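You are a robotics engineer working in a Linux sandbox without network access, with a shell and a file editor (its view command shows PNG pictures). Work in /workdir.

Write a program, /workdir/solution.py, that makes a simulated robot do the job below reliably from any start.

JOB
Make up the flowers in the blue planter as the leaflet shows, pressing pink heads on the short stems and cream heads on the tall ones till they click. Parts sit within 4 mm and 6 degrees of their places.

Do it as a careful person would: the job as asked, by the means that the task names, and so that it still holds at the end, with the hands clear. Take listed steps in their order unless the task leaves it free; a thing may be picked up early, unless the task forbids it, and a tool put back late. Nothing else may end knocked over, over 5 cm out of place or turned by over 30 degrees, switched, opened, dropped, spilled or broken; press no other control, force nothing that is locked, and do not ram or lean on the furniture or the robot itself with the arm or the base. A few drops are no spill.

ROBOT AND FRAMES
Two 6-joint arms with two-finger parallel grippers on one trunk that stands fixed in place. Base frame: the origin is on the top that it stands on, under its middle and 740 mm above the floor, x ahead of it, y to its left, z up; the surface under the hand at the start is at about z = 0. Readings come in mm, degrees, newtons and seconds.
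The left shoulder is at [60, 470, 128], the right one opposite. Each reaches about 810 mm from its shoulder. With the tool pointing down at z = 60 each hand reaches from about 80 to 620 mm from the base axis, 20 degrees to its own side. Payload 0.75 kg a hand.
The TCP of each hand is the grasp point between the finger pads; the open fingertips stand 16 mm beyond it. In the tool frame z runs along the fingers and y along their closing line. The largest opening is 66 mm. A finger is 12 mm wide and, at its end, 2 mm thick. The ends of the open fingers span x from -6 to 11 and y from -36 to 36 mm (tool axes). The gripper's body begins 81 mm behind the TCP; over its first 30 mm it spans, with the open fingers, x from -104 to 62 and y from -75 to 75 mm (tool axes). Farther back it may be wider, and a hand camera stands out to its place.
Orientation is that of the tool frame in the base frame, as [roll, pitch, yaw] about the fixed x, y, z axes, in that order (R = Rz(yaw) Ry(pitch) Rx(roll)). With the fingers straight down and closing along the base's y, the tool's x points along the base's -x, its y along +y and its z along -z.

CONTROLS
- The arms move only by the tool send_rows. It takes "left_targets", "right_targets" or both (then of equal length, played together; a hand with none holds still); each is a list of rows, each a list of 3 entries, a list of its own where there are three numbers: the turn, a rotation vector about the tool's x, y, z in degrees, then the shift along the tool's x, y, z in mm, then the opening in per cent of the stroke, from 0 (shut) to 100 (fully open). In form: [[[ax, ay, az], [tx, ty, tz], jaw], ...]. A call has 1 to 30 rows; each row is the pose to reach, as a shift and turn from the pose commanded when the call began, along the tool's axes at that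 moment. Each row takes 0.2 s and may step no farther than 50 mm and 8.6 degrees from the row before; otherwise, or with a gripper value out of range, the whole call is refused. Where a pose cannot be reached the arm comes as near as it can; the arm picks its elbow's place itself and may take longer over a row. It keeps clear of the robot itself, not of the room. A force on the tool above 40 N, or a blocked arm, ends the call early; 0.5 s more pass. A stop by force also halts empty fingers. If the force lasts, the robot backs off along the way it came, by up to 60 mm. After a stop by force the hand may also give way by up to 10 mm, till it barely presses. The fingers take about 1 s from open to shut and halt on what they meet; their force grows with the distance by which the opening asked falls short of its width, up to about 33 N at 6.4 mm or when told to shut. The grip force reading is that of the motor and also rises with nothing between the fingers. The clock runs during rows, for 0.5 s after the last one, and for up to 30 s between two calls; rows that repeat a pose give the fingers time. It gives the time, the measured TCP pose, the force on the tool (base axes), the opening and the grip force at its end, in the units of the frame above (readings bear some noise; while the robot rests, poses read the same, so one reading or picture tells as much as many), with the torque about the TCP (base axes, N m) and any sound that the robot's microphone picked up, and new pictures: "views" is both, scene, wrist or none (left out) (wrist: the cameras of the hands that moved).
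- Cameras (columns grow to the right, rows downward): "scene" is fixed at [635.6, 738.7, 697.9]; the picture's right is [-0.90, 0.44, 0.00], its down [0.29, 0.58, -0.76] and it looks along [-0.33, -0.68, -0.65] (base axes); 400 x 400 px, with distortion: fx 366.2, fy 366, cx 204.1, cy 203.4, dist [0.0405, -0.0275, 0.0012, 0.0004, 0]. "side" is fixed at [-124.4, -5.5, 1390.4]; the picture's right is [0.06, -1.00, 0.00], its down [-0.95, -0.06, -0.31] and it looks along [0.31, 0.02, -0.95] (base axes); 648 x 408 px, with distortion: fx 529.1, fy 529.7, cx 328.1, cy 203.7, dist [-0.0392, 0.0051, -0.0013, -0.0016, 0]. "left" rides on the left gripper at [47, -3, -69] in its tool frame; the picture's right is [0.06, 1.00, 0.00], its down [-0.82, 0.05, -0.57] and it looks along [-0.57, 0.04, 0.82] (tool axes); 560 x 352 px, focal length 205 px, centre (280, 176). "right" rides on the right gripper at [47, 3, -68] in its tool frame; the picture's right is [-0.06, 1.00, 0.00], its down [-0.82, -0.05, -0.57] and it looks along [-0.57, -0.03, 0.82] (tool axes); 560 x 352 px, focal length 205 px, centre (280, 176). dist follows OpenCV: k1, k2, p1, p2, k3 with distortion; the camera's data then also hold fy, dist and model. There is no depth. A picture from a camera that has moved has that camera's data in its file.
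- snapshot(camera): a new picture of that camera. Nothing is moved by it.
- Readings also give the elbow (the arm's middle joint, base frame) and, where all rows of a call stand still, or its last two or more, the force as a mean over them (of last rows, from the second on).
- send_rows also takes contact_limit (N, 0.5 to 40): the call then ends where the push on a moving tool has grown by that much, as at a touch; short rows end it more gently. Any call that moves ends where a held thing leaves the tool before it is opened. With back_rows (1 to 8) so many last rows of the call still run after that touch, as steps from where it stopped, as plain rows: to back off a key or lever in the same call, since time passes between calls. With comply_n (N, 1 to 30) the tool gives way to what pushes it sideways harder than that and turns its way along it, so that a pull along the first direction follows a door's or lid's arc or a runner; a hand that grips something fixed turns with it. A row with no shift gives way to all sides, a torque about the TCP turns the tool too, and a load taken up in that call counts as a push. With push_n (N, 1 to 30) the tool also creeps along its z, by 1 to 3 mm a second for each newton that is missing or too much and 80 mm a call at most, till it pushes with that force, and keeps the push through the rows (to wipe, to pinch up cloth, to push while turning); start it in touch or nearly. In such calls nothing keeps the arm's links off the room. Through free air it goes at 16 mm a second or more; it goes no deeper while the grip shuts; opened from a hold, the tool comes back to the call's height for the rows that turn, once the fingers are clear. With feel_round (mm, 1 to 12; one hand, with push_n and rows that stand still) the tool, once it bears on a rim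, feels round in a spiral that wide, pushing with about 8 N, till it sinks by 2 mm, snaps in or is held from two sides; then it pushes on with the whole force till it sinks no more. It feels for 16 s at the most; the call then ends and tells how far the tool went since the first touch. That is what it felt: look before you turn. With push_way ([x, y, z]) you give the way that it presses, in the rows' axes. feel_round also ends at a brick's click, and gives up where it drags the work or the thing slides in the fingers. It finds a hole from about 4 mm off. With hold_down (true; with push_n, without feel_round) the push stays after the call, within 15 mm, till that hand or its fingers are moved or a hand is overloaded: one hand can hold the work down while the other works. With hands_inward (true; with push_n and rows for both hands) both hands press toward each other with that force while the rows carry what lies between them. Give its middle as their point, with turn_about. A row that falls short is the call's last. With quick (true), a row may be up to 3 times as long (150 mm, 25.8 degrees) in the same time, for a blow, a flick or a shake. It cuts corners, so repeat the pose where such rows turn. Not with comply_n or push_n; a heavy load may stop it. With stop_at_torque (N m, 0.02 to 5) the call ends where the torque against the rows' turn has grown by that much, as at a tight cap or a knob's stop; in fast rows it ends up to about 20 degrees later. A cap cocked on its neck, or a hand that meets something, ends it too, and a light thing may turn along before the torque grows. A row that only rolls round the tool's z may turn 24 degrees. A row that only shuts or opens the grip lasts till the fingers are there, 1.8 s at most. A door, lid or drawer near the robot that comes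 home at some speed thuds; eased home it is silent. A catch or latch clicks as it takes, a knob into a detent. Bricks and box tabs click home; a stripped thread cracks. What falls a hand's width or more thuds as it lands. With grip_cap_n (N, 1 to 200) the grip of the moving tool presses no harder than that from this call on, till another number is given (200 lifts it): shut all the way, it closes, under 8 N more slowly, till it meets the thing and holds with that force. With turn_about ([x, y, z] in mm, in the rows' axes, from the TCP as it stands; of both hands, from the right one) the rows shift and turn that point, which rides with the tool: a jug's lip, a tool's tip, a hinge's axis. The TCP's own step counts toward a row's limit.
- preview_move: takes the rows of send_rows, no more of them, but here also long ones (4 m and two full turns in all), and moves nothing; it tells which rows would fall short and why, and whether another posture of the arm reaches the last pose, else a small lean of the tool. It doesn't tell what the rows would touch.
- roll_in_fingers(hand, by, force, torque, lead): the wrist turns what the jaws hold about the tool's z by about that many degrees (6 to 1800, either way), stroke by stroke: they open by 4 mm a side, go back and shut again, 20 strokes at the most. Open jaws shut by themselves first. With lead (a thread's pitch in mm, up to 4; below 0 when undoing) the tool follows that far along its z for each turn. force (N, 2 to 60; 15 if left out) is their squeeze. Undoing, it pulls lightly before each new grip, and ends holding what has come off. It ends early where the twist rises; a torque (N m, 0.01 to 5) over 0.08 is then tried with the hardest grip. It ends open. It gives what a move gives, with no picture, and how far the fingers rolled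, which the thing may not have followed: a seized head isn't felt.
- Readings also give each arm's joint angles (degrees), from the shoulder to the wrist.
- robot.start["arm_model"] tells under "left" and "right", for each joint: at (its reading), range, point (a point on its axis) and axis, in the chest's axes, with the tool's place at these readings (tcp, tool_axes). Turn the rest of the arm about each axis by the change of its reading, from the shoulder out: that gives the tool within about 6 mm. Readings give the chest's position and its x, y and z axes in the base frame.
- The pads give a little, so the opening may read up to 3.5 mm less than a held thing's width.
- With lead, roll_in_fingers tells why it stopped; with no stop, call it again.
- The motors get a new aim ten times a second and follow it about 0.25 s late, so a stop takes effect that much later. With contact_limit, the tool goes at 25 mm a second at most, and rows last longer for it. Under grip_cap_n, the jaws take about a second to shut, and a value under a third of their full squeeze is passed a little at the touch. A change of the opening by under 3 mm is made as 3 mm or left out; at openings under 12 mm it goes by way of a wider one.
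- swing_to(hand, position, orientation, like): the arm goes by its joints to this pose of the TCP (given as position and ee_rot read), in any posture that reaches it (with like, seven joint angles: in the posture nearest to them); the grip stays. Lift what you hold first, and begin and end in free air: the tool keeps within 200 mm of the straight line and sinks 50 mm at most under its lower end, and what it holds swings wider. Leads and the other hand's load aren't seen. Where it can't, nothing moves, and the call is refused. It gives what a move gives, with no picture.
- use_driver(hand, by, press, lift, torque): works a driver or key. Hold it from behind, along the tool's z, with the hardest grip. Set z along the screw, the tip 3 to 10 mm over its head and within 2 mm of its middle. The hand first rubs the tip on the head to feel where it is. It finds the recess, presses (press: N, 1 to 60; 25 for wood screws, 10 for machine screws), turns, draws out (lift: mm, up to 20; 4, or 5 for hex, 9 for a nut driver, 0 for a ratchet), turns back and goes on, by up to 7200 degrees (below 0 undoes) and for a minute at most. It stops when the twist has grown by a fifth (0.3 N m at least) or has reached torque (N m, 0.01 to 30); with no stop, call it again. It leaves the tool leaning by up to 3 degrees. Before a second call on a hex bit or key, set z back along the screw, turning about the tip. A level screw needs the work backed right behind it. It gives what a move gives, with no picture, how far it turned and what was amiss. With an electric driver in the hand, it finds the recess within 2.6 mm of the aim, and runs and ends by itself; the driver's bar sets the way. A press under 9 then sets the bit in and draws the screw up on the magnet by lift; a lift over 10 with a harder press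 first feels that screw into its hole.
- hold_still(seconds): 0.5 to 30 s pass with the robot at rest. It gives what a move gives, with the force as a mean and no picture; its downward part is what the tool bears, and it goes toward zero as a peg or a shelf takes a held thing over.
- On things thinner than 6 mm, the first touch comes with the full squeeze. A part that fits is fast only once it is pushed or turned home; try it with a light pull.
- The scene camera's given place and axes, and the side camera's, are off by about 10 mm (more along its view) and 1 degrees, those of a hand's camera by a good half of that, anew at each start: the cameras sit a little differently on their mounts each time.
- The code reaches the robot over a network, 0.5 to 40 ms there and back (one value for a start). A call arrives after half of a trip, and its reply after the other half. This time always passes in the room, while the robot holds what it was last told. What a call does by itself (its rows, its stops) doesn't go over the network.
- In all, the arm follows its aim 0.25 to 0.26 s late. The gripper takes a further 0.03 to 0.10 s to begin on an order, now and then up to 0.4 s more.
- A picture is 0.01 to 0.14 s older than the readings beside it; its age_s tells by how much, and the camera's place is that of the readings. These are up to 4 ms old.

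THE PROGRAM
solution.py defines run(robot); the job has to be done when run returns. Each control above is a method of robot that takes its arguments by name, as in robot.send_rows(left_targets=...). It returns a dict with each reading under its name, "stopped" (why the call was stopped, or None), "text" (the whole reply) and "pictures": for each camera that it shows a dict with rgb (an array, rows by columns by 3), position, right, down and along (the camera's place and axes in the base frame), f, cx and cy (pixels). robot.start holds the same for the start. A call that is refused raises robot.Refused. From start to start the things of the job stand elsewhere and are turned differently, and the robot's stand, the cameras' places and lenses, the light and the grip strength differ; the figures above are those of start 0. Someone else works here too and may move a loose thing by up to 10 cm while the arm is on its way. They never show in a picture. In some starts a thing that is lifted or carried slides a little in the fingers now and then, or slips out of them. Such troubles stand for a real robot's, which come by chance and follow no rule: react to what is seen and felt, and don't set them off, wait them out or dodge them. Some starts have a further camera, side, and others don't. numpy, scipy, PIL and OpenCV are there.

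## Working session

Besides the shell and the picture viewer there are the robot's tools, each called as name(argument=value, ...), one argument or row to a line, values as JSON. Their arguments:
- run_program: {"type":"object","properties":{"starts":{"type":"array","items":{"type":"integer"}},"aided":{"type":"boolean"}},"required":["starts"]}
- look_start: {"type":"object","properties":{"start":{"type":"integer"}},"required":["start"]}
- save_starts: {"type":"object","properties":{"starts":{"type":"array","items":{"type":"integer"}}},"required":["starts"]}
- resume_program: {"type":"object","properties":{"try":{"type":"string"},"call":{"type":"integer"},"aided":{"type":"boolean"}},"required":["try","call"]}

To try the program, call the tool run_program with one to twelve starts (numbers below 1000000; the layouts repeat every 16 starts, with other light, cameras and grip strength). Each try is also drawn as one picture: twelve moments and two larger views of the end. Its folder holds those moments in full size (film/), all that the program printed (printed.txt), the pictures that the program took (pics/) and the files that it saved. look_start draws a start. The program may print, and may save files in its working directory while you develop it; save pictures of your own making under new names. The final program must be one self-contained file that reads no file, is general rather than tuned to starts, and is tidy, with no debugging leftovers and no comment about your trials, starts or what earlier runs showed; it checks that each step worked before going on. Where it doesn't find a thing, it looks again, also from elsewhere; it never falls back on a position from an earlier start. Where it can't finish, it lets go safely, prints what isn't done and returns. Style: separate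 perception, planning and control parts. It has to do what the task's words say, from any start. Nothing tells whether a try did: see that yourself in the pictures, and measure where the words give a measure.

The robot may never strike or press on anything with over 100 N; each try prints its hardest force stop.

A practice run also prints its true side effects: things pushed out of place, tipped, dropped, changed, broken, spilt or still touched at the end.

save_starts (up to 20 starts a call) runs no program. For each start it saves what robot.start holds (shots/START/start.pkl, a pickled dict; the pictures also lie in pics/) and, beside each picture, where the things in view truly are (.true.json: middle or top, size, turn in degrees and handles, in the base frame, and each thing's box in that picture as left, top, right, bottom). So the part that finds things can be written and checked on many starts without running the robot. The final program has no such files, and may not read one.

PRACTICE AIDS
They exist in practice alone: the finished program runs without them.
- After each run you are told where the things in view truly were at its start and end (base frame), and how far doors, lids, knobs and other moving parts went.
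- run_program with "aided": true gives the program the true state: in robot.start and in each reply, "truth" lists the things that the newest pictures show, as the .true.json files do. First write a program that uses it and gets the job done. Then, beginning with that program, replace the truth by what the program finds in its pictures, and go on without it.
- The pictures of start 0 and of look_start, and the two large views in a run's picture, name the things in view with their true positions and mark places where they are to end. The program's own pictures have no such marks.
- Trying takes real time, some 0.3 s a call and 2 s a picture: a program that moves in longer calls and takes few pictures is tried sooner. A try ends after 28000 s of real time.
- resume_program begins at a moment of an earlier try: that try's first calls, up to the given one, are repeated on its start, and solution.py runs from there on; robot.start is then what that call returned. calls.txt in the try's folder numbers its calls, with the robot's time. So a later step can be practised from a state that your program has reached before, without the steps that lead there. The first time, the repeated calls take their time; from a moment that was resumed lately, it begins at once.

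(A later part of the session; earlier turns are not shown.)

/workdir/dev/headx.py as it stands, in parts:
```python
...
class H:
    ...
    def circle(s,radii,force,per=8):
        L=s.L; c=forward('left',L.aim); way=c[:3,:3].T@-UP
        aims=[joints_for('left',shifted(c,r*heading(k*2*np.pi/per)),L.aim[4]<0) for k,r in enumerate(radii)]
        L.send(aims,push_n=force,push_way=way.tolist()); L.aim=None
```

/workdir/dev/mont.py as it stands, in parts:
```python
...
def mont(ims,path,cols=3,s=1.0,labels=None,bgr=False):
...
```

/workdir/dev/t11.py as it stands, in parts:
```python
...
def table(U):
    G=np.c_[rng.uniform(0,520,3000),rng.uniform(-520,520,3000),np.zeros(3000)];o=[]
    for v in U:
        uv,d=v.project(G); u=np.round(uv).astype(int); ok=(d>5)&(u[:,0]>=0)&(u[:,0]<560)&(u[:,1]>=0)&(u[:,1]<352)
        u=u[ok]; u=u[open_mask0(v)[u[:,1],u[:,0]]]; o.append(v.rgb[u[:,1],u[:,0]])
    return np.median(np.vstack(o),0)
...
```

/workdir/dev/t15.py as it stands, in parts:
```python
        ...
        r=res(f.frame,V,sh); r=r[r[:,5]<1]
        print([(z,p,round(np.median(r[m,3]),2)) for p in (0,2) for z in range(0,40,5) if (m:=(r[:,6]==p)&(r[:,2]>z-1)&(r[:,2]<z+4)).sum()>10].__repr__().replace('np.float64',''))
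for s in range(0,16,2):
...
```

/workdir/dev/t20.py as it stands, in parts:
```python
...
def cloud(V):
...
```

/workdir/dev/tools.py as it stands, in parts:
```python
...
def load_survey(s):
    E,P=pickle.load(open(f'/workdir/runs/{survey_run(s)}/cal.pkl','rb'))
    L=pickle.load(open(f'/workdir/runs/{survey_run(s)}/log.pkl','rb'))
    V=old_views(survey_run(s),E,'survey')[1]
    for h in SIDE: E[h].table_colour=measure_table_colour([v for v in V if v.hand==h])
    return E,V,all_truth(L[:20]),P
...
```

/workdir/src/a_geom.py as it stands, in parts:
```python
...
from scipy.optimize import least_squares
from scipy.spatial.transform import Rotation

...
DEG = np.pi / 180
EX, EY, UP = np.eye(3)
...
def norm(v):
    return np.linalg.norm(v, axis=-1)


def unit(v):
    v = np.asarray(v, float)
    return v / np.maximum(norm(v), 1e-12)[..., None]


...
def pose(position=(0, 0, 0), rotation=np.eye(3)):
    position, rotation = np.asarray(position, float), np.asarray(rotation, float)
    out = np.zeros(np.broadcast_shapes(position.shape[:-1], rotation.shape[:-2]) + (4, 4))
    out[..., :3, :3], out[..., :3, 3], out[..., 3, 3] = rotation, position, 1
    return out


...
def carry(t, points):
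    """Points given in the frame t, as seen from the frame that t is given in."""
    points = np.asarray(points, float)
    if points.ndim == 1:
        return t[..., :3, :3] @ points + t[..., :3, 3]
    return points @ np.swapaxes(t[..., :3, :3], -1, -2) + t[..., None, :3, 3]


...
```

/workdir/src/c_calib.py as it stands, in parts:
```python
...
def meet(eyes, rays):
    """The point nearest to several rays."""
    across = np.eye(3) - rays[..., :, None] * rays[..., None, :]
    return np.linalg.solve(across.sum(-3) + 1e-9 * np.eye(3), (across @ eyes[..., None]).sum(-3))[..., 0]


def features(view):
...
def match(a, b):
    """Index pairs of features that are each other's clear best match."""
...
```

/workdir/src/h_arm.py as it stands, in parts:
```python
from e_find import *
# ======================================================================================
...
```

```bash
cd /workdir && cat dev/tools.py dev/xq.py dev/headx.py dev/t19.py dev/t20.py dev/t23.py dev/t24.py dev/pics.py; cat solution.py
```

```text
import sys,pickle,time,json,glob; sys.path.insert(0,'/workdir/src'); sys.path.insert(0,'/workdir/dev')
import importlib,os
for _m in sorted(os.listdir('/workdir/src')):
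    if _m.endswith('.py'): exec(f'from {_m[:-3]} import *')
from mont import mont
np.set_printoptions(linewidth=200,suppress=True,precision=2)
def old_views(run,E=None,tag=''):
    L=pickle.load(open(f'/workdir/runs/{run}/log.pkl','rb')); E=E or {h:ArmModel(h,L[0]) for h in SIDE}; V=[]
    for l in L[1:]:
        for h,p in l.get('pictures',{}).items():
            if h in SIDE and l['tag'].startswith(tag):
                v=View(E,h,l); v.l=l; v.tag=l['tag']; V.append(v)
    return E,V
def open_mask0(v):
    dark=(cv2.blur(v.rgb.max(2),(3,3))<70).astype(np.uint8); dark[:120]=0
    dark=cv2.morphologyEx(dark,cv2.MORPH_OPEN,np.ones((5,5),np.uint8))
    return cv2.dilate(dark,np.ones((3,3),np.uint8))==0
def ortho(v,origin,ex,ey,w,h,res=0.25):
    """picture resampled on a plane: origin at the centre, ex right, ey up"""
    a=(np.arange(int(w/res))+.5)*res-w/2;b=h/2-(np.arange(int(h/res))+.5)*res
    P=np.array(origin,float)+a[None,:,None]*np.array(ex,float)+b[:,None,None]*np.array(ey,float)
    uv,d=v.project(P); uv[d<1]=-9
    return cv2.remap(v.rgb,uv[...,0].astype(np.float32),uv[...,1].astype(np.float32),cv2.INTER_CUBIC)
def grid(im,w,h,res,step=10,x0=0,y0=0):
    im=im.copy();o=im.copy()
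    for x in np.arange(np.ceil((x0-w/2)/step)*step,x0+w/2,step):
        c=int(round((x-x0+w/2)/res-.5));cv2.line(o,(c,0),(c,im.shape[0]),(255,255,255),1);cv2.putText(im,'%d'%x,(c+1,im.shape[0]-3),0,.35,(255,255,0),1)
    for y in np.arange(np.ceil((y0-h/2)/step)*step,y0+h/2,step):
        c=int(round((h/2-(y-y0))/res-.5));cv2.line(o,(0,c),(im.shape[1],c),(255,255,255),1);cv2.putText(im,'%d'%y,(1,c-2),0,.35,(255,255,0),1)
    return cv2.addWeighted(im,.7,o,.3,0)
def survey_run(s): return f'01{5 if s<8 else 6}_start{s}'
def all_truth(L):
    T={}
    for l in L:
        t=l.get('truth') or []
        for a in (t['things'] if isinstance(t,dict) else t): T[(a['name'],tuple(a['centre']))]=a
    return list(T.values())
def true_axis(a): return np.sin(a['tilt']*DEG)*heading((a['yaw']-90)*DEG)+np.cos(a['tilt']*DEG)*UP
def load_survey(s):
    E,P=pickle.load(open(f'/workdir/runs/{survey_run(s)}/cal.pkl','rb'))
    L=pickle.load(open(f'/workdir/runs/{survey_run(s)}/log.pkl','rb'))
    V=old_views(survey_run(s),E,'survey')[1]
    for h in SIDE: E[h].table_colour=measure_table_colour([v for v in V if v.hand==h])
    return E,V,all_truth(L[:20]),P
def level_warp(v,im,z,res=2,x0=-120,x1=860,y0=-720,y1=720):
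    xs=np.arange(x1,x0,-res);ys=np.arange(y1,y0,-res)
    P=np.stack(np.broadcast_arrays(xs[:,None],ys[None],z),-1); uv,d=v.project(P); uv[d<1]=-9
    return cv2.remap(im,uv[...,0].astype(np.float32),uv[...,1].astype(np.float32),cv2.INTER_LINEAR,borderValue=[np.nan]*4)

def overlay(v,frame,shape,zoom=5,pad=10,size=None,edges=True):
    o=list(outline(v,frame,shape)); 
    c=v.project(carry(frame,np.vstack([p.corners for p in shape])))[0]
    lo=np.clip(c.min(0)-pad,0,[550,342]).astype(int); hi=np.clip(c.max(0)+pad,lo+8,[560,352]).astype(int)
    if size: zoom=size/max(hi-lo)
    im=np.clip(v.rgb[lo[1]:hi[1],lo[0]:hi[0]]*(170/v.model.table_colour),0,255).astype(np.uint8)
    im=cv2.resize(im,None,fx=zoom,fy=zoom,interpolation=cv2.INTER_CUBIC)
    for piece,P,px,n in o:
        m,w=find_edges(v,piece.colour,px,n,1.5)
        for p,nn,mm,ww in zip(px,n,m,w):
            cv2.circle(im,tuple(((p-lo+.5)*zoom).astype(int)),1,(255,255,0) if ww>.5 else (255,0,0),-1)
    return im
def true_frame(a,O=np.zeros(3)):
    c=np.array(a['centre'])+O; n=a['name']
    if 'planter' in n or 'block' in n: return pose(c-UP*a['size'][2]/2,axis_turn(2,a['yaw']*DEG))
    ax=true_axis(a); return upright_frame(c-ax*a['size'][2]/2,ax)
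def kind_of(a):
    n=a['name']
    for k,w in (('planter','planter'),('block','block'),('sprig','sprig'),('short stem','short'),('tall stem','tall'),('pink head','pink'),('cream head','cream')):
        if w in n: return k
"""experiment helpers on top of the real modules"""
import sys; sys.path.insert(0,'/workdir/dev')
from tools import *
SKIP=('stops so far','stopped in','left_','right_','chest','text','truth','pictures','clock','arm_model')
class Rec:
    """records all replies"""
    def __init__(s,robot):
        s.r=robot; s.start=robot.start; s.Refused=robot.Refused; s.log=[dict(robot.start,tag='start')]; s.f=open('out.txt','w'); s.tag=''
    def p(s,*a): print(len(s.log)-1,*a,file=s.f,flush=True)
    def __getattr__(s,name):
        def f(**k):
            r=getattr(s.r,name)(**k); s.log.append(dict(s.log[-1],**r) if name=='snapshot' else dict(r)); s.log[-1]['tag']=s.tag
            ex={k:v for k,v in r.items() if not k.startswith(SKIP) and 'allow' not in k and v}
            if ex: s.p('   !',name,ex)
            return r
        return f
    def save(s): pickle.dump(s.log,open('log.pkl','wb'))
    def truth(s,*names):
        t=s.snapshot(camera='side')['truth']; t=t['things'] if isinstance(t,dict) else t
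        for a in t:
            if any(n in a['name'] for n in names) and a['centre'][0]<300: s.p('     T',a['name'],a['centre'],a['yaw'],a['tilt'],a['foot_top_z'])
def aim(eye,target,up=(0,0,-1),off=14):
    d=unit(np.array(target,float)-eye); x=np.array(up,float); x=unit(x-d*(x@d))
    R=np.array([x,np.cross(d,x),d]).T@axis_turn(1,off*DEG)
    return pose(np.array(eye,float)-R@[47,0,-68],R)
def goto(a,T):
    Q=[q for f in (False,True) if np.isfinite(q:=a.model.joints(T,f)).all()]
    a.travel([min(Q,key=lambda q:norm(q-a.q))])
def jac(h,q):
    T=forward(h,q); J=np.zeros((6,6))
    for j in range(6):
        U=forward(h,q+1e-5*np.eye(6)[j]); J[:3,j]=(U[:3,3]-T[:3,3])/1e-5/1000; J[3:,j]=turn_vector(U[:3,:3]@T[:3,:3].T)/1e-5
    return J
def nudge(a,d,n=1,hold=0):
    a.send([joints_for(a.hand,shifted(forward(a.hand,a.aim),np.array(d)*min(k,n)/n),a.aim[4]<0) for k in range(1,n+1+hold)])
from xq import *
KP=np.array([145,250,400,55,113,30.])
class H:
    def __init__(s,x,n=26):
        s.x=x; s.E=E=pickle.load(open('/workdir/runs/015_start0/cal.pkl','rb'))[0]; s.link=Link(x)
        s.L,s.R=Arm(s.link,E['left']),Arm(s.link,E['right']); s.L.jaw=0
        s.held=upright_frame([10.5,.2,29.5],[-.27,-.02,-.96]); s.stem=pose([198.6,29.2,143.7-134]); s.carrier=lambda v:E['left'].tool(v.joints['left'])
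        s.L.take_up_aim(); s.R0=s.L.tool[:3,:3]
    def socket(s): return carry(s.L.tool@s.held,[0,0,0])-carry(s.stem,[0,0,134])
    @property
    def F(s): return np.array(s.link.reply.get('left_mean force',s.link.reply['left_force']))
    def measure(s,tag,reach=2,keep=True,pic=False):
        s.x.tag=tag; V=[s.L.look(),s.R.look()]
        a=Fit(SHAPES['pink head'],s.held,V,[2,2,2,4,4,.1],pivot=[0,0,26],axes=s.held[:3,:3],carrier=s.carrier).run(reach)
        b=Fit(SHAPES['short stem'],s.stem,V,[.5,.5,.3 if not keep else 2,2,2,.1],pivot=[0,0,30],above=62).run(reach if keep else 5)
        off=carry(s.L.tool@a.frame,[0,0,0])-carry(b.frame,[0,0,134])
        s.x.p('   M',tag,'off',off,'peg',carry(b.frame,[0,0,134]),'head tilt',(s.L.tool@a.frame)[:2,2]/DEG,round(a.agreement,2),round(b.agreement,2))
        if pic: mont([overlay(v,F,S,size=380) for v in V for F,S in ((s.carrier(v)@a.frame,SHAPES['pink head']),(b.frame,SHAPES['short stem'][1:]))],f'm_{tag}.png',4)
        s.held=a.frame
        if keep: s.stem=b.frame
    def down(s,gaps,off=(0,0)):
        for g in gaps:
            e=np.r_[off,g]-s.socket(); nudge(s.L,np.r_[.6*e[:2],np.clip(e[2],-3,0)])
    def back(s,gap=18):
        RR=turn_between(s.R0@s.held[:3,2],UP)@s.R0
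        s.L.go_straight(shifted(s.L.tool,[0,0,12]),4)
        s.L.go_straight(pose(carry(s.stem,[0,0,134])+(gap+10)*UP-RR@s.held[:3,3],RR),5)
        s.L.go_straight(pose(carry(s.stem,[0,0,134])+gap*UP-RR@s.held[:3,3],RR),4)
    def circle(s,radii,force,per=8):
        L=s.L; c=forward('left',L.aim); way=c[:3,:3].T@-UP
        aims=[joints_for('left',shifted(c,r*heading(k*2*np.pi/per)),L.aim[4]<0) for k,r in enumerate(radii)]
        L.send(aims,push_n=force,push_way=way.tolist()); L.aim=None
from tools import *
import warnings; warnings.simplefilter('ignore')
LOW=np.array([-100,-800.]); CELL=5.; SHAPE=(200,340)
def open_mask(view):
    mask=(clear_mask(view)>0).astype(np.uint8)
    for hand in SIDE:
        c,r=MODELS[hand].balls(view.joints[hand],40)
        if hand==view.hand: c,r=c[-16:],r[-16:]
        c=np.vstack([c,[shoulder(hand)-z*UP for z in(0,60)]]); r=np.r_[r,55,60]
        px,d=view.project(c)
        for p,dd,rr in zip(px,d,r):
            if dd>rr and np.abs(p).max()<2000: cv2.circle(mask,p.astype(int),int(1.15*rr*view.focal/dd*norm(view.local_rays(p))**.5+2),0,-1)
    return mask
def level_map(view,z,low,cell):
    K=np.array([[view.focal,0,view.centre[0]],[0,view.focal,view.centre[1]],[0,0,1]])
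    return K@view.camera[:3,:3].T@np.c_[cell*EY,cell*EX,np.r_[low,z]-view.eye]
def on_plan(view,im,z,low,cell,shape):
    H=level_map(view,z,low,cell)
    out=cv2.warpPerspective(im,H,shape[::-1],flags=cv2.INTER_LINEAR|cv2.WARP_INVERSE_MAP)
    out[H[2,0]*np.arange(shape[1])+H[2,1]*np.arange(shape[0])[:,None]+H[2,2]<30]=0
    return out
def heights(V):
    st=[]
    for v in V:
        im=cv2.GaussianBlur(np.dstack(tints(v)),(0,0),1.0)
        w=on_plan(v,np.dstack([im,open_mask(v).astype(np.float32)]),0,LOW,CELL,SHAPE)
        st.append(np.where(w[...,3:]>.99,w[...,:3],np.nan))
    st=np.array(st); O=np.nanmedian(st,0); tol=np.array([.2,.045,.09])
    x,y=np.meshgrid(np.linspace(-1,1,SHAPE[0]),np.linspace(-1,1,SHAPE[1]),indexing='ij')
    B=np.stack([x**i*y**j for i in range(4) for j in range(4) if i+j<4],-1)
    M=(norm(O/tol)<1.3)&(np.abs(x+.2)<.55)&(np.abs(y)<.6)
    for _ in range(6):
        bg=B@np.linalg.lstsq(B[M],O[M],rcond=None)[0]
        D=norm((O-bg)/tol); M=ndimage.binary_opening(D<1,np.ones((3,3)))
        lab,n=ndimage.label(M); M=np.isin(lab,np.unique(lab[40:120,60:260]))&M
    S=[(M&(norm((s-bg)/tol)<1.25)).astype(np.uint8) for s in st]
    H=np.zeros(SHAPE,np.float32); solid=~M
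    for z in range(5,335,10):
        cnt=np.zeros(SHAPE,np.uint8)
        for v,s in zip(V,S):
            if v.eye[2]>z+40:
                k=v.eye[2]/(v.eye[2]-z); e=(v.eye[:2]-LOW)/CELL
                cnt+=cv2.warpAffine(s,np.array([[k,0,e[1]*(1-k)],[0,k,e[0]*(1-k)]]),SHAPE[::-1],flags=cv2.INTER_NEAREST|cv2.WARP_INVERSE_MAP)
        solid&=cnt<2; H[solid]=z+5
    return O,D,M,H
if __name__=='__main__':
  ims=[]
  for s in map(int,sys.argv[1:]):
    MODELS,V,T,P=load_survey(s); t=time.process_time()
    O,D,M,H=heights(V); print(s,time.process_time()-t,np.round([v.eye[2] for v in V[::2]]))
    f=lambda a:np.ascontiguousarray(a[::-1,::-1])
    ims+=[f(np.clip(np.nan_to_num(O)*[150,900,450]+128,0,255).astype(np.uint8)),f(np.clip(np.nan_to_num(D)*100,0,255)),f(cv2.applyColorMap(np.clip(np.sqrt(H/330)*255,0,255).astype(np.uint8),cv2.COLORMAP_TURBO)[...,::-1])]
  mont(ims,'/workdir/v/a.png',3,1.15)
from t19 import *
import t19
def cloud(V):
    out=[]
    for a,b in itertools.combinations(V,2):
        m=match(a,b)
        if len(m)==0: continue
        rays=np.stack([a.rays(features(a)[0][m[:,0]]),b.rays(features(b)[0][m[:,1]])],1); eyes=np.broadcast_to([a.eye,b.eye],rays.shape)
        p=meet(eyes,rays); ok=(norm(unit(p[:,None]-eyes)-rays).max(1)<.003)&((rays[:,0]*rays[:,1]).sum(1)<np.cos(6*DEG))
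        out.append(p[ok])
    return np.vstack(out)
ims=[]
for s in map(int,sys.argv[1:]):
    t19.MODELS,V,T,P=load_survey(s); t=time.process_time()
    C=cloud(V); print(s,len(P),len(C),time.process_time()-t)
    O,D,M,H=heights(V)
    im=cv2.resize(np.dstack([np.where(M,60,110).astype(np.uint8)]*3),None,fx=2,fy=2,interpolation=0); sd=np.zeros((400,200,3),np.uint8)
    for Q,r in((C,1),(P,2)):
      for p in Q:
        if p[2]>40:
            c=cv2.applyColorMap(np.array([[np.clip(p[2]/330*255,0,255)]],np.uint8),cv2.COLORMAP_TURBO)[0,0,::-1].tolist()
            cv2.circle(im,((p[:2]-LOW)/2.5)[::-1].astype(int),r,c,-1); cv2.circle(sd,(int(199-p[2]/2.5),int((p[0]+100)/2.5)),r,c,-1)
    ims.append(np.hstack([im[::-1,::-1],sd[::-1,::-1]]))
mont(ims,'/workdir/v/a.png',2,.7)
from tools import *
import e_find
e_find.DEBUG='-v' in sys.argv
for s in map(int,[a for a in sys.argv[1:] if a[0]!='-']):
    E,V,T,P=load_survey(s); t=time.process_time()
    ev=Evidence(V); lo,hi=np.array([-60,-600,0.]),np.array([800,820,200.]); t1=time.process_time()
    boxes=[find_box(ev,k,lo,hi) for k in('planter','block')]; t2=time.process_time()
    from scipy.spatial import cKDTree
    tree=cKDTree(P[(P[:,2]>55)&(P[:,0]>450)&(P[:,1]>-150)])
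    things=[b for b in boxes if b]+find_small_parts(ev,lo,hi,lambda p:tree.query(p)[0]>25)
    print('LAYOUT',s,'t',np.round([t1-t,t2-t1,time.process_time()-t2],1),[sum(a.kind==k for a in things) for k in SHAPES])
    O=np.median([min((a.middle-np.array(b['centre']) for a in things),key=norm) for b in T if kind_of(b)],0)
    used=set()
    for b in T:
        k=kind_of(b)
        if not k: continue
        c=[a for a in things if a.kind==k]
        a=min(c,key=lambda a:norm(a.middle-b['centre']),default=None)
        e=a.middle-b['centre']-O if a else np.ones(3)*99
        if norm(e)<15: used.add(a)
        ang=np.degrees(np.arccos(np.clip(a.axis@true_axis(b),-1,1))) if a else 0
        if norm(e)>8 or (abs(np.degrees(np.arccos(a.axis[2]))-b['tilt'])>4): print('  BAD',k,b['centre'],b['tilt'],e,round(ang),np.degrees(np.arccos(a.axis[2])).round())
    print('  extra',[(a.kind[:5],*a.middle.round().astype(int).tolist(),round(np.degrees(np.arccos(a.axis[2])))) for a in things if a not in used]); pickle.dump(things,open(f'/tmp/things{s}.pkl','wb'))
from tools import *
import warnings; warnings.simplefilter('ignore')
ims=[]
for s in map(int,sys.argv[1:]):
    E,V,T,P=load_survey(s); st=[]; res=2.5
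    for v in V:
        im=(v.rgb/v.model.table_colour*150).astype(np.float32); im[open_mask(v)<1]=np.nan
        st.append(level_warp(v,im,30,res,-120,860,-600,900).astype(np.float16))
    st=np.array(st); m=np.clip(np.nan_to_num(np.nanmedian(st.astype(np.float32),0)),0,255).astype(np.uint8)
    for a in pickle.load(open(f'/tmp/things{s}.pkl','rb')):
        c=a.corners; cv2.polylines(m,[cv2.convexHull(np.c_[(900-c[:,1])/res,(860-c[:,0])/res].astype(np.int32))],True,(255,255,0),1)
    ims.append(m)
ims[-1]=cv2.applyColorMap((np.isfinite(st[...,0]).sum(0)*16).clip(0,255).astype(np.uint8),cv2.COLORMAP_TURBO)[...,::-1]
mont(ims,'/workdir/v/a.png',2,1.0,sys.argv[1:])
import sys,pickle
from mont import *
L=pickle.load(open(f'/workdir/runs/{sys.argv[1]}/log.pkl','rb'))
tags=sys.argv[2].split(','); cols=int(sys.argv[3]) if len(sys.argv)>3 else 3; s=float(sys.argv[4]) if len(sys.argv)>4 else .9
ims=[];lab=[]
for i,l in enumerate(L):
    for h,p in (l.get('pictures') or {}).items():
        if h in('left','right') and (l['tag'] in tags or tags==['all']) and i: ims.append(p['rgb']);lab.append(f"{i} {l['tag']} {h}")
if len(sys.argv)>5: k=eval('slice(%s)'%sys.argv[5]); ims=ims[k];lab=lab[k]
mont(ims,'/workdir/v/a.png',cols,s,lab)
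import sys; sys.path.insert(0,'/workdir/dev')
from headx import *
def run(robot):
    x=Rec(robot)
    try: go(x)
    finally: x.save()
def go(x):
    h=H(x); L=h.L; R=h.R; link=h.link; top=carry(h.stem,[0,0,134]); rng=np.random.default_rng(2)
    h.back()
    h.measure('a',4,pic=True); h.measure('a',2); V=[R.look()]
    goto(R,aim(top+[20,-150,30],top+[0,0,-5])); h.measure('b',4,pic=True); h.measure('b',2); V.append(R.look())
    goto(R,aim(top+[-60,-140,40],top+[0,0,-5])); h.measure('c',4,pic=True); h.measure('c',2); V.append(R.look())
    V.append(L.look())
    for W in (V,V[:3],[V[0],V[2]]):
        a=Fit(SHAPES['pink head'],h.held,W,[2,2,2,4,4,.1],pivot=[0,0,26],axes=h.held[:3,:3],carrier=h.carrier).run(2)
        b=Fit(SHAPES['short stem'],h.stem,W,[.5,.5,2,2,2,.1],pivot=[0,0,30],above=62).run(2)
        x.p('ALL',carry(L.tool@a.frame,[0,0,0])-carry(b.frame,[0,0,134]),a.frame[:3,3],carry(b.frame,[0,0,134]))
    for k in range(16):
        off=heading(rng.uniform(0,7))[:2]*(.6+.15*k)
        h.measure(f'h{k}',3); h.down((14,11,8,5.5,3.5),off)
        if h.socket()[2]>4.5: h.down((3.5,),off)
        h.measure(f'g{k}',2)
        for j in range(12):
            s=h.socket(); nudge(L,np.r_[.4*(off-s[:2])*(s[2]>2.5),-.9],1,1)
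            if h.F[2]>5.5 or h.socket()[2]<0.3: break
        x.p(k,'TAP want',off,'before',s,'after',h.socket(),h.F)
        h.measure(f't{k}',keep=False,pic=True)
        h.back()
        st=Fit(SHAPES['short stem'],h.stem,[R.look()],[.5,.5,15,2,2,.1],pivot=[0,0,30],above=62).run(4)
        t=x.snapshot(camera='side')['truth']; t=t['things'] if isinstance(t,dict) else t
        z=[a['foot_top_z'][0] for a in t if 'short' in a['name'] and a['centre'][0]<300]
        if z and z[0]>10: x.p('stuck',z); break
```

View /workdir/start0/pics/000_side.png

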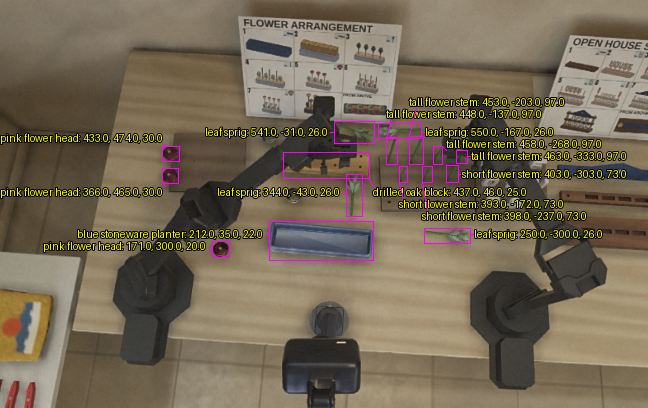

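```bash
cd /workdir && ls runs | head -60 && ls runs/025_start0 runs/015_start0 && cat dev/mont.py && cat up.py && sed -n 1,60p runs/015_start0/solution.py 2>/dev/null
```

```text
002_start1
003_start0
004_start0
004_start16
005_start0
006_start0
007_start0
008_start0
009_start0
010_start0
011_start0
012_start0
013_start0
014_start0
015_start0
015_start1
015_start2
015_start3
015_start4
015_start5
015_start6
015_start7
016_start10
016_start11
016_start12
016_start13
016_start14
016_start15
016_start8
016_start9
017_start0
018_start0
019_start0
020_start0
021_start0
022_start0
023_start0
024_start0
025_start0
runs/015_start0:
cal.pkl
calls.txt
film
film.png
log.pkl
out.txt
pics
printed.txt
solution.py

runs/025_start0:
calls.txt
film
film.png
log.pkl
m_a.png
m_b.png
m_c.png
m_t0.png
m_t1.png
m_t10.png
m_t11.png
m_t12.png
m_t13.png
m_t14.png
m_t15.png
m_t2.png
m_t3.png
m_t4.png
m_t5.png
m_t6.png
m_t7.png
m_t8.png
m_t9.png
out.txt
pics
printed.txt
solution.py
import cv2,numpy as np
def mont(ims,path,cols=3,s=1.0,labels=None,bgr=False):
    o=[]
    for i,im in enumerate(ims):
        if isinstance(im,str): im=cv2.imread(im)
        elif im.ndim==2: im=cv2.cvtColor(im.astype(np.uint8),cv2.COLOR_GRAY2BGR)
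        elif not bgr: im=np.ascontiguousarray(im[:,:,::-1])
        if s!=1: im=cv2.resize(im,None,fx=s,fy=s,interpolation=cv2.INTER_CUBIC if s>1 else cv2.INTER_AREA)
        im=im.copy()
        if labels: cv2.putText(im,str(labels[i]),(3,14),0,0.5,(0,255,255),1)
        o.append(im)
    h=max(i.shape[0] for i in o);w=max(i.shape[1] for i in o)
    o=[cv2.copyMakeBorder(i,0,h-i.shape[0],0,w-i.shape[1],0) for i in o]
    while len(o)%cols:o.append(o[0]*0)
    cv2.imwrite(path,np.vstack([np.hstack(o[i:i+cols]) for i in range(0,len(o),cols)]))
import sys,cv2
def up(src,dst,s=3,box=None):
    im=cv2.imread(src)
    if box: im=im[box[1]:box[3],box[0]:box[2]]
    cv2.imwrite(dst,cv2.resize(im,None,fx=s,fy=s,interpolation=cv2.INTER_CUBIC))
if __name__=='__main__':
    a=sys.argv
    up(a[1],a[2],float(a[3]),[int(x) for x in a[4:8]] if len(a)>4 else None)
import sys; sys.path.insert(0,'/workdir/dev')
from xp import *
SURVEY=np.array([[-112, -34, 111, 40, 92, -70], [-96, -29, 100, 22, 94, -93], [-57, -24, 105, -39, 70, -106], [-23, 9, 74, -44, 82, -123], [-22, 25, 51, -50, 99, -78], [46, -24, 108, -47, 92, -111], [15, -26, 109, -45, 100, -69], [35, -40, 113, -35, 89, 15], [14, -25, 97, 3, 101, 124], [4, 7, 60, 2, 97, 81], [-32, 14, 58, -24, 87, 78], [-69, 3, 71, 41, 101, 97], [-68, -16, 92, 25, 77, 121], [-33, -39, 112, 15, 78, 120]])[::-1]*DEG
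M={'left':np.ones(6),'right':np.array([-1,1,1,-1,1,-1])}
def run(robot):
    x=X(robot)
    try: go(x)
    finally: x.save()
def both(x,Q,tag,hold=2,**kw):
    q0={h:x.aim[h] for h in SIDE}; n=1
    while True:
        t=np.arange(n+1)/n; t=t-np.sin(2*np.pi*t)/(2*np.pi)*.6
        P={h:forward(h,q0[h]+(Q[h]-q0[h])*t[:,None]) for h in SIDE}
        if all(g[0]<45 and g[1]<8.3*DEG for h in SIDE for g in map(pose_gap,P[h],P[h][1:])): break
        n+=1
    P={h:np.array(list(P[h][1:])+[P[h][-1]]*hold) for h in SIDE}
    for i in range(0,n+hold,30):
        a={h+'_targets':[[(turn_vector(d[:3,:3])/DEG).tolist(),d[:3,3].tolist(),100] for d in inverse(x.cmd[h])@P[h][i:i+30]] for h in SIDE}
        r=x.r.send_rows(**a,**(kw if i+30>=n+hold else {}))
        for h in SIDE: x.cmd[h]=P[h][i:i+30][-1]
        x.took(tag if i+30>=n+hold else 'part',r); x.log[-1]['aim']=Q; x.log[-1]['from']=q0
    x.aim=dict(Q)
def go(x):
    for h in SIDE: x.swing(h)
    x.aim={h:joints_for(h,x.cmd[h],False,0,607) for h in SIDE}
    x.p(x.aim)
    both(x,{h:x.aim[h]-np.array([0,14,-4,0,0,0])*DEG for h in SIDE},'up',0)
    for q in SURVEY:
        both(x,{h:q*M[h] for h in SIDE},'survey',views='wrist')
    for q in ([-45,-30,100,0,60,0],[-45,0,70,0,60,0],[-35,20,50,0,40,0],[-25,38,28,0,30,0]):
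        q=np.array(q)*DEG
        both(x,{h:q*M[h] for h in SIDE},'ext')
        for d in (-2,-2,-2,2,2,2):
            q=q+np.array([.5,1,1,1,1,1])*d*DEG
            both(x,{h:q*M[h] for h in SIDE},'fric',1)
```

```bash
cd /workdir
cat > src/f_room.py <<'EOF'
from e_find import *
# ======================================================================================
# Perception: what else is in the room
# ======================================================================================

WORK_LOW, WORK_HIGH = np.array([-60.0, -620, 0]), np.array([800.0, 830, 200])


class Solid:
    """A box, given by its middle frame and half sizes, swollen by a radius."""

    def __init__(self, frame, half, radius=0.0):
        self.frame, self.half, self.radius = frame, np.array(half, float), radius
        reach = np.abs(frame[:3, :3]) @ self.half + radius
        self.low, self.high = frame[:3, 3] - reach, frame[:3, 3] + reach

    def distance(self, points):
        out = np.abs((points - self.frame[:3, 3]) @ self.frame[:3, :3]) - self.half
        return norm(np.maximum(out, 0)) + np.minimum(out.max(-1), 0) - self.radius


def feature_cloud(views):
    """Points in space for all features that two pictures agree on."""
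    points = []
    for a, b in itertools.combinations(views, 2):
        pairs = match(a, b)
        rays = np.stack([a.rays(features(a)[0][pairs[:, 0]]), b.rays(features(b)[0][pairs[:, 1]])], 1)
        eyes = np.broadcast_to([a.eye, b.eye], rays.shape)
        met = meet(eyes, rays)
        sharp = (rays[:, 0] * rays[:, 1]).sum(1) < np.cos(8 * DEG)
        points.append(met[sharp & (norm(unit(met[:, None] - eyes) - rays).max(1) < 0.003)])
    return np.vstack(points)


def largest_cluster(points, gap):
    near = cKDTree(points).query_pairs(gap, output_type='ndarray')
    labels = connected_components(coo_matrix((np.ones(len(near)), near.T), (len(points),) * 2))[1]
    return labels == np.bincount(labels).argmax()


def find_sheets(cloud):
    """Solids round the printed sheets that stand on the table."""
    points = np.unique(np.round(cloud[(cloud[:, 2] > 60) & (cloud[:, 2] < 400)] / 5), axis=0) * 5
    chance, sheets = np.random.default_rng(0), []
    while len(points) > 40:
        first = chance.integers(len(points), size=400)
        near = cKDTree(points).query(points[first], 40)[1]
        a, b, c = points[first], points[near[:, 25]], points[near[:, 39]]
        normals = unit(np.cross(b - a, c - a))
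        on_plane = (np.abs(normals @ points.T - (normals * a).sum(1)[:, None]) < 6) & (norm(normals) > 0.5)[:, None]
        members = np.flatnonzero(on_plane[on_plane.sum(1).argmax()])
        for _ in range(3):
            members = members[largest_cluster(points[members], 50)]
            middle = points[members].mean(0)
            normal = np.linalg.svd(points[members] - middle, full_matrices=False)[2][-1]
            face, members = points[members], np.flatnonzero(np.abs((points - middle) @ normal) < 6)
        if len(face) < 40:
            break
        level = unit(np.cross(UP, normal))
        axes = np.c_[level, np.cross(normal, level), normal]
        local = (face - middle) @ axes
        low, high = local.min(0) - [25, 100, 0], local.max(0) + [25, 25, 0]
        sheets.append(Solid(pose(middle + axes @ (low + high) / 2, axes), (high - low) / 2))
        sheets[-1].count = len(face)
        points = points[sheets[-1].distance(points) > 25]
    return sheets
EOF
sed -i 's/^from scipy.spatial.transform import Rotation/from scipy.sparse import coo_matrix\nfrom scipy.sparse.csgraph import connected_components, dijkstra\nfrom scipy.spatial import cKDTree\nfrom scipy.spatial.transform import Rotation/' src/a_geom.py
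sed -i 's/^from e_find import \*/from f_room import */' src/h_arm.py
cat > dev/t27.py <<'EOF'
from tools import *
ims=[]
for s in map(int,sys.argv[1:]):
    E,V,T,P=load_survey(s); t=time.process_time()
    C=feature_cloud(V); S=find_sheets(C); print(s,len(C),round(time.process_time()-t,1),[(a.count,a.frame[:3,3].round(),(2*a.half).round(),a.high[2].round()) for a in S])
    im=np.zeros((400,680,3),np.uint8); f=lambda p:((p[...,:2]-[-100,-900])/2.5)[...,::-1].astype(np.int32)
    for p in C:
        if p[2]>45:
            c=cv2.applyColorMap(np.array([[np.clip(p[2]/330*255,0,255)]],np.uint8),cv2.COLORMAP_TURBO)[0,0,::-1].tolist(); cv2.circle(im,f(p),1,c,-1)
    for a in S: cv2.polylines(im,[cv2.convexHull(f(carry(a.frame,a.half*np.array(list(itertools.product((-1,1),repeat=3))))))],True,(255,255,255))
    cv2.rectangle(im,(0,0),(679,399),(90,90,90))
    ims.append(im[::-1,::-1])
mont(ims,'/workdir/v/a.png',3,.7,sys.argv[1:])
EOF
cd dev && OMP_NUM_THREADS=1 python t27.py 0 1 2 3 4 5 6 7 8 9 10 11 12 13 14 15 | sed 's/array//g; s/np.float64//g'
```

```text
0 3878 6.4 [(589, ([652.,  68., 135.]), ([474., 377.,  12.]), (302.0))]
1 2839 3.9 [(336, ([638.,  63., 129.]), ([463., 363.,  11.]), (290.0))]
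2 3355 5.5 [(618, ([603.,  25., 128.]), ([460., 361.,  12.]), (287.0))]
3 2190 4.2 [(294, ([641.,  20., 130.]), ([440., 363.,  12.]), (289.0))]
4 1890 4.4 [(199, ([643., 247., 126.]), ([464., 356.,  11.]), (283.0)), (54, ([ 624., -490.,   94.]), ([260., 278.,  10.]), (216.0))]
5 2643 5.1 [(388, ([652., 163., 133.]), ([465., 372.,  12.]), (297.0))]
6 3534 5.0 [(473, ([599., 115., 127.]), ([450., 361.,  11.]), (286.0))]
7 2973 4.1 [(410, ([646.,  82., 129.]), ([476., 364.,  12.]), (290.0))]
8 2752 3.5 [(380, ([597.,  25., 131.]), ([450., 366.,  12.]), (292.0))]
9 3487 5.4 [(589, ([650., 115., 135.]), ([470., 375.,  12.]), (301.0))]
10 3314 4.9 [(503, ([600.,  28., 134.]), ([455., 374.,  12.]), (300.0))]
11 2863 3.2 [(347, ([648., -28., 127.]), ([455., 358.,  12.]), (284.0))]
12 2594 4.3 [(526, ([534., -15., 128.]), ([451., 360.,  11.]), (286.0))]
13 3285 5.7 [(488, ([644.,  73., 130.]), ([465., 365.,  12.]), (291.0))]
14 2983 5.7 [(532, ([592., 111., 130.]), ([472., 363.,  12.]), (290.0))]
15 2821 4.6 [(383, ([647.,  78., 129.]), ([455., 363.,  12.]), (290.0))]
```

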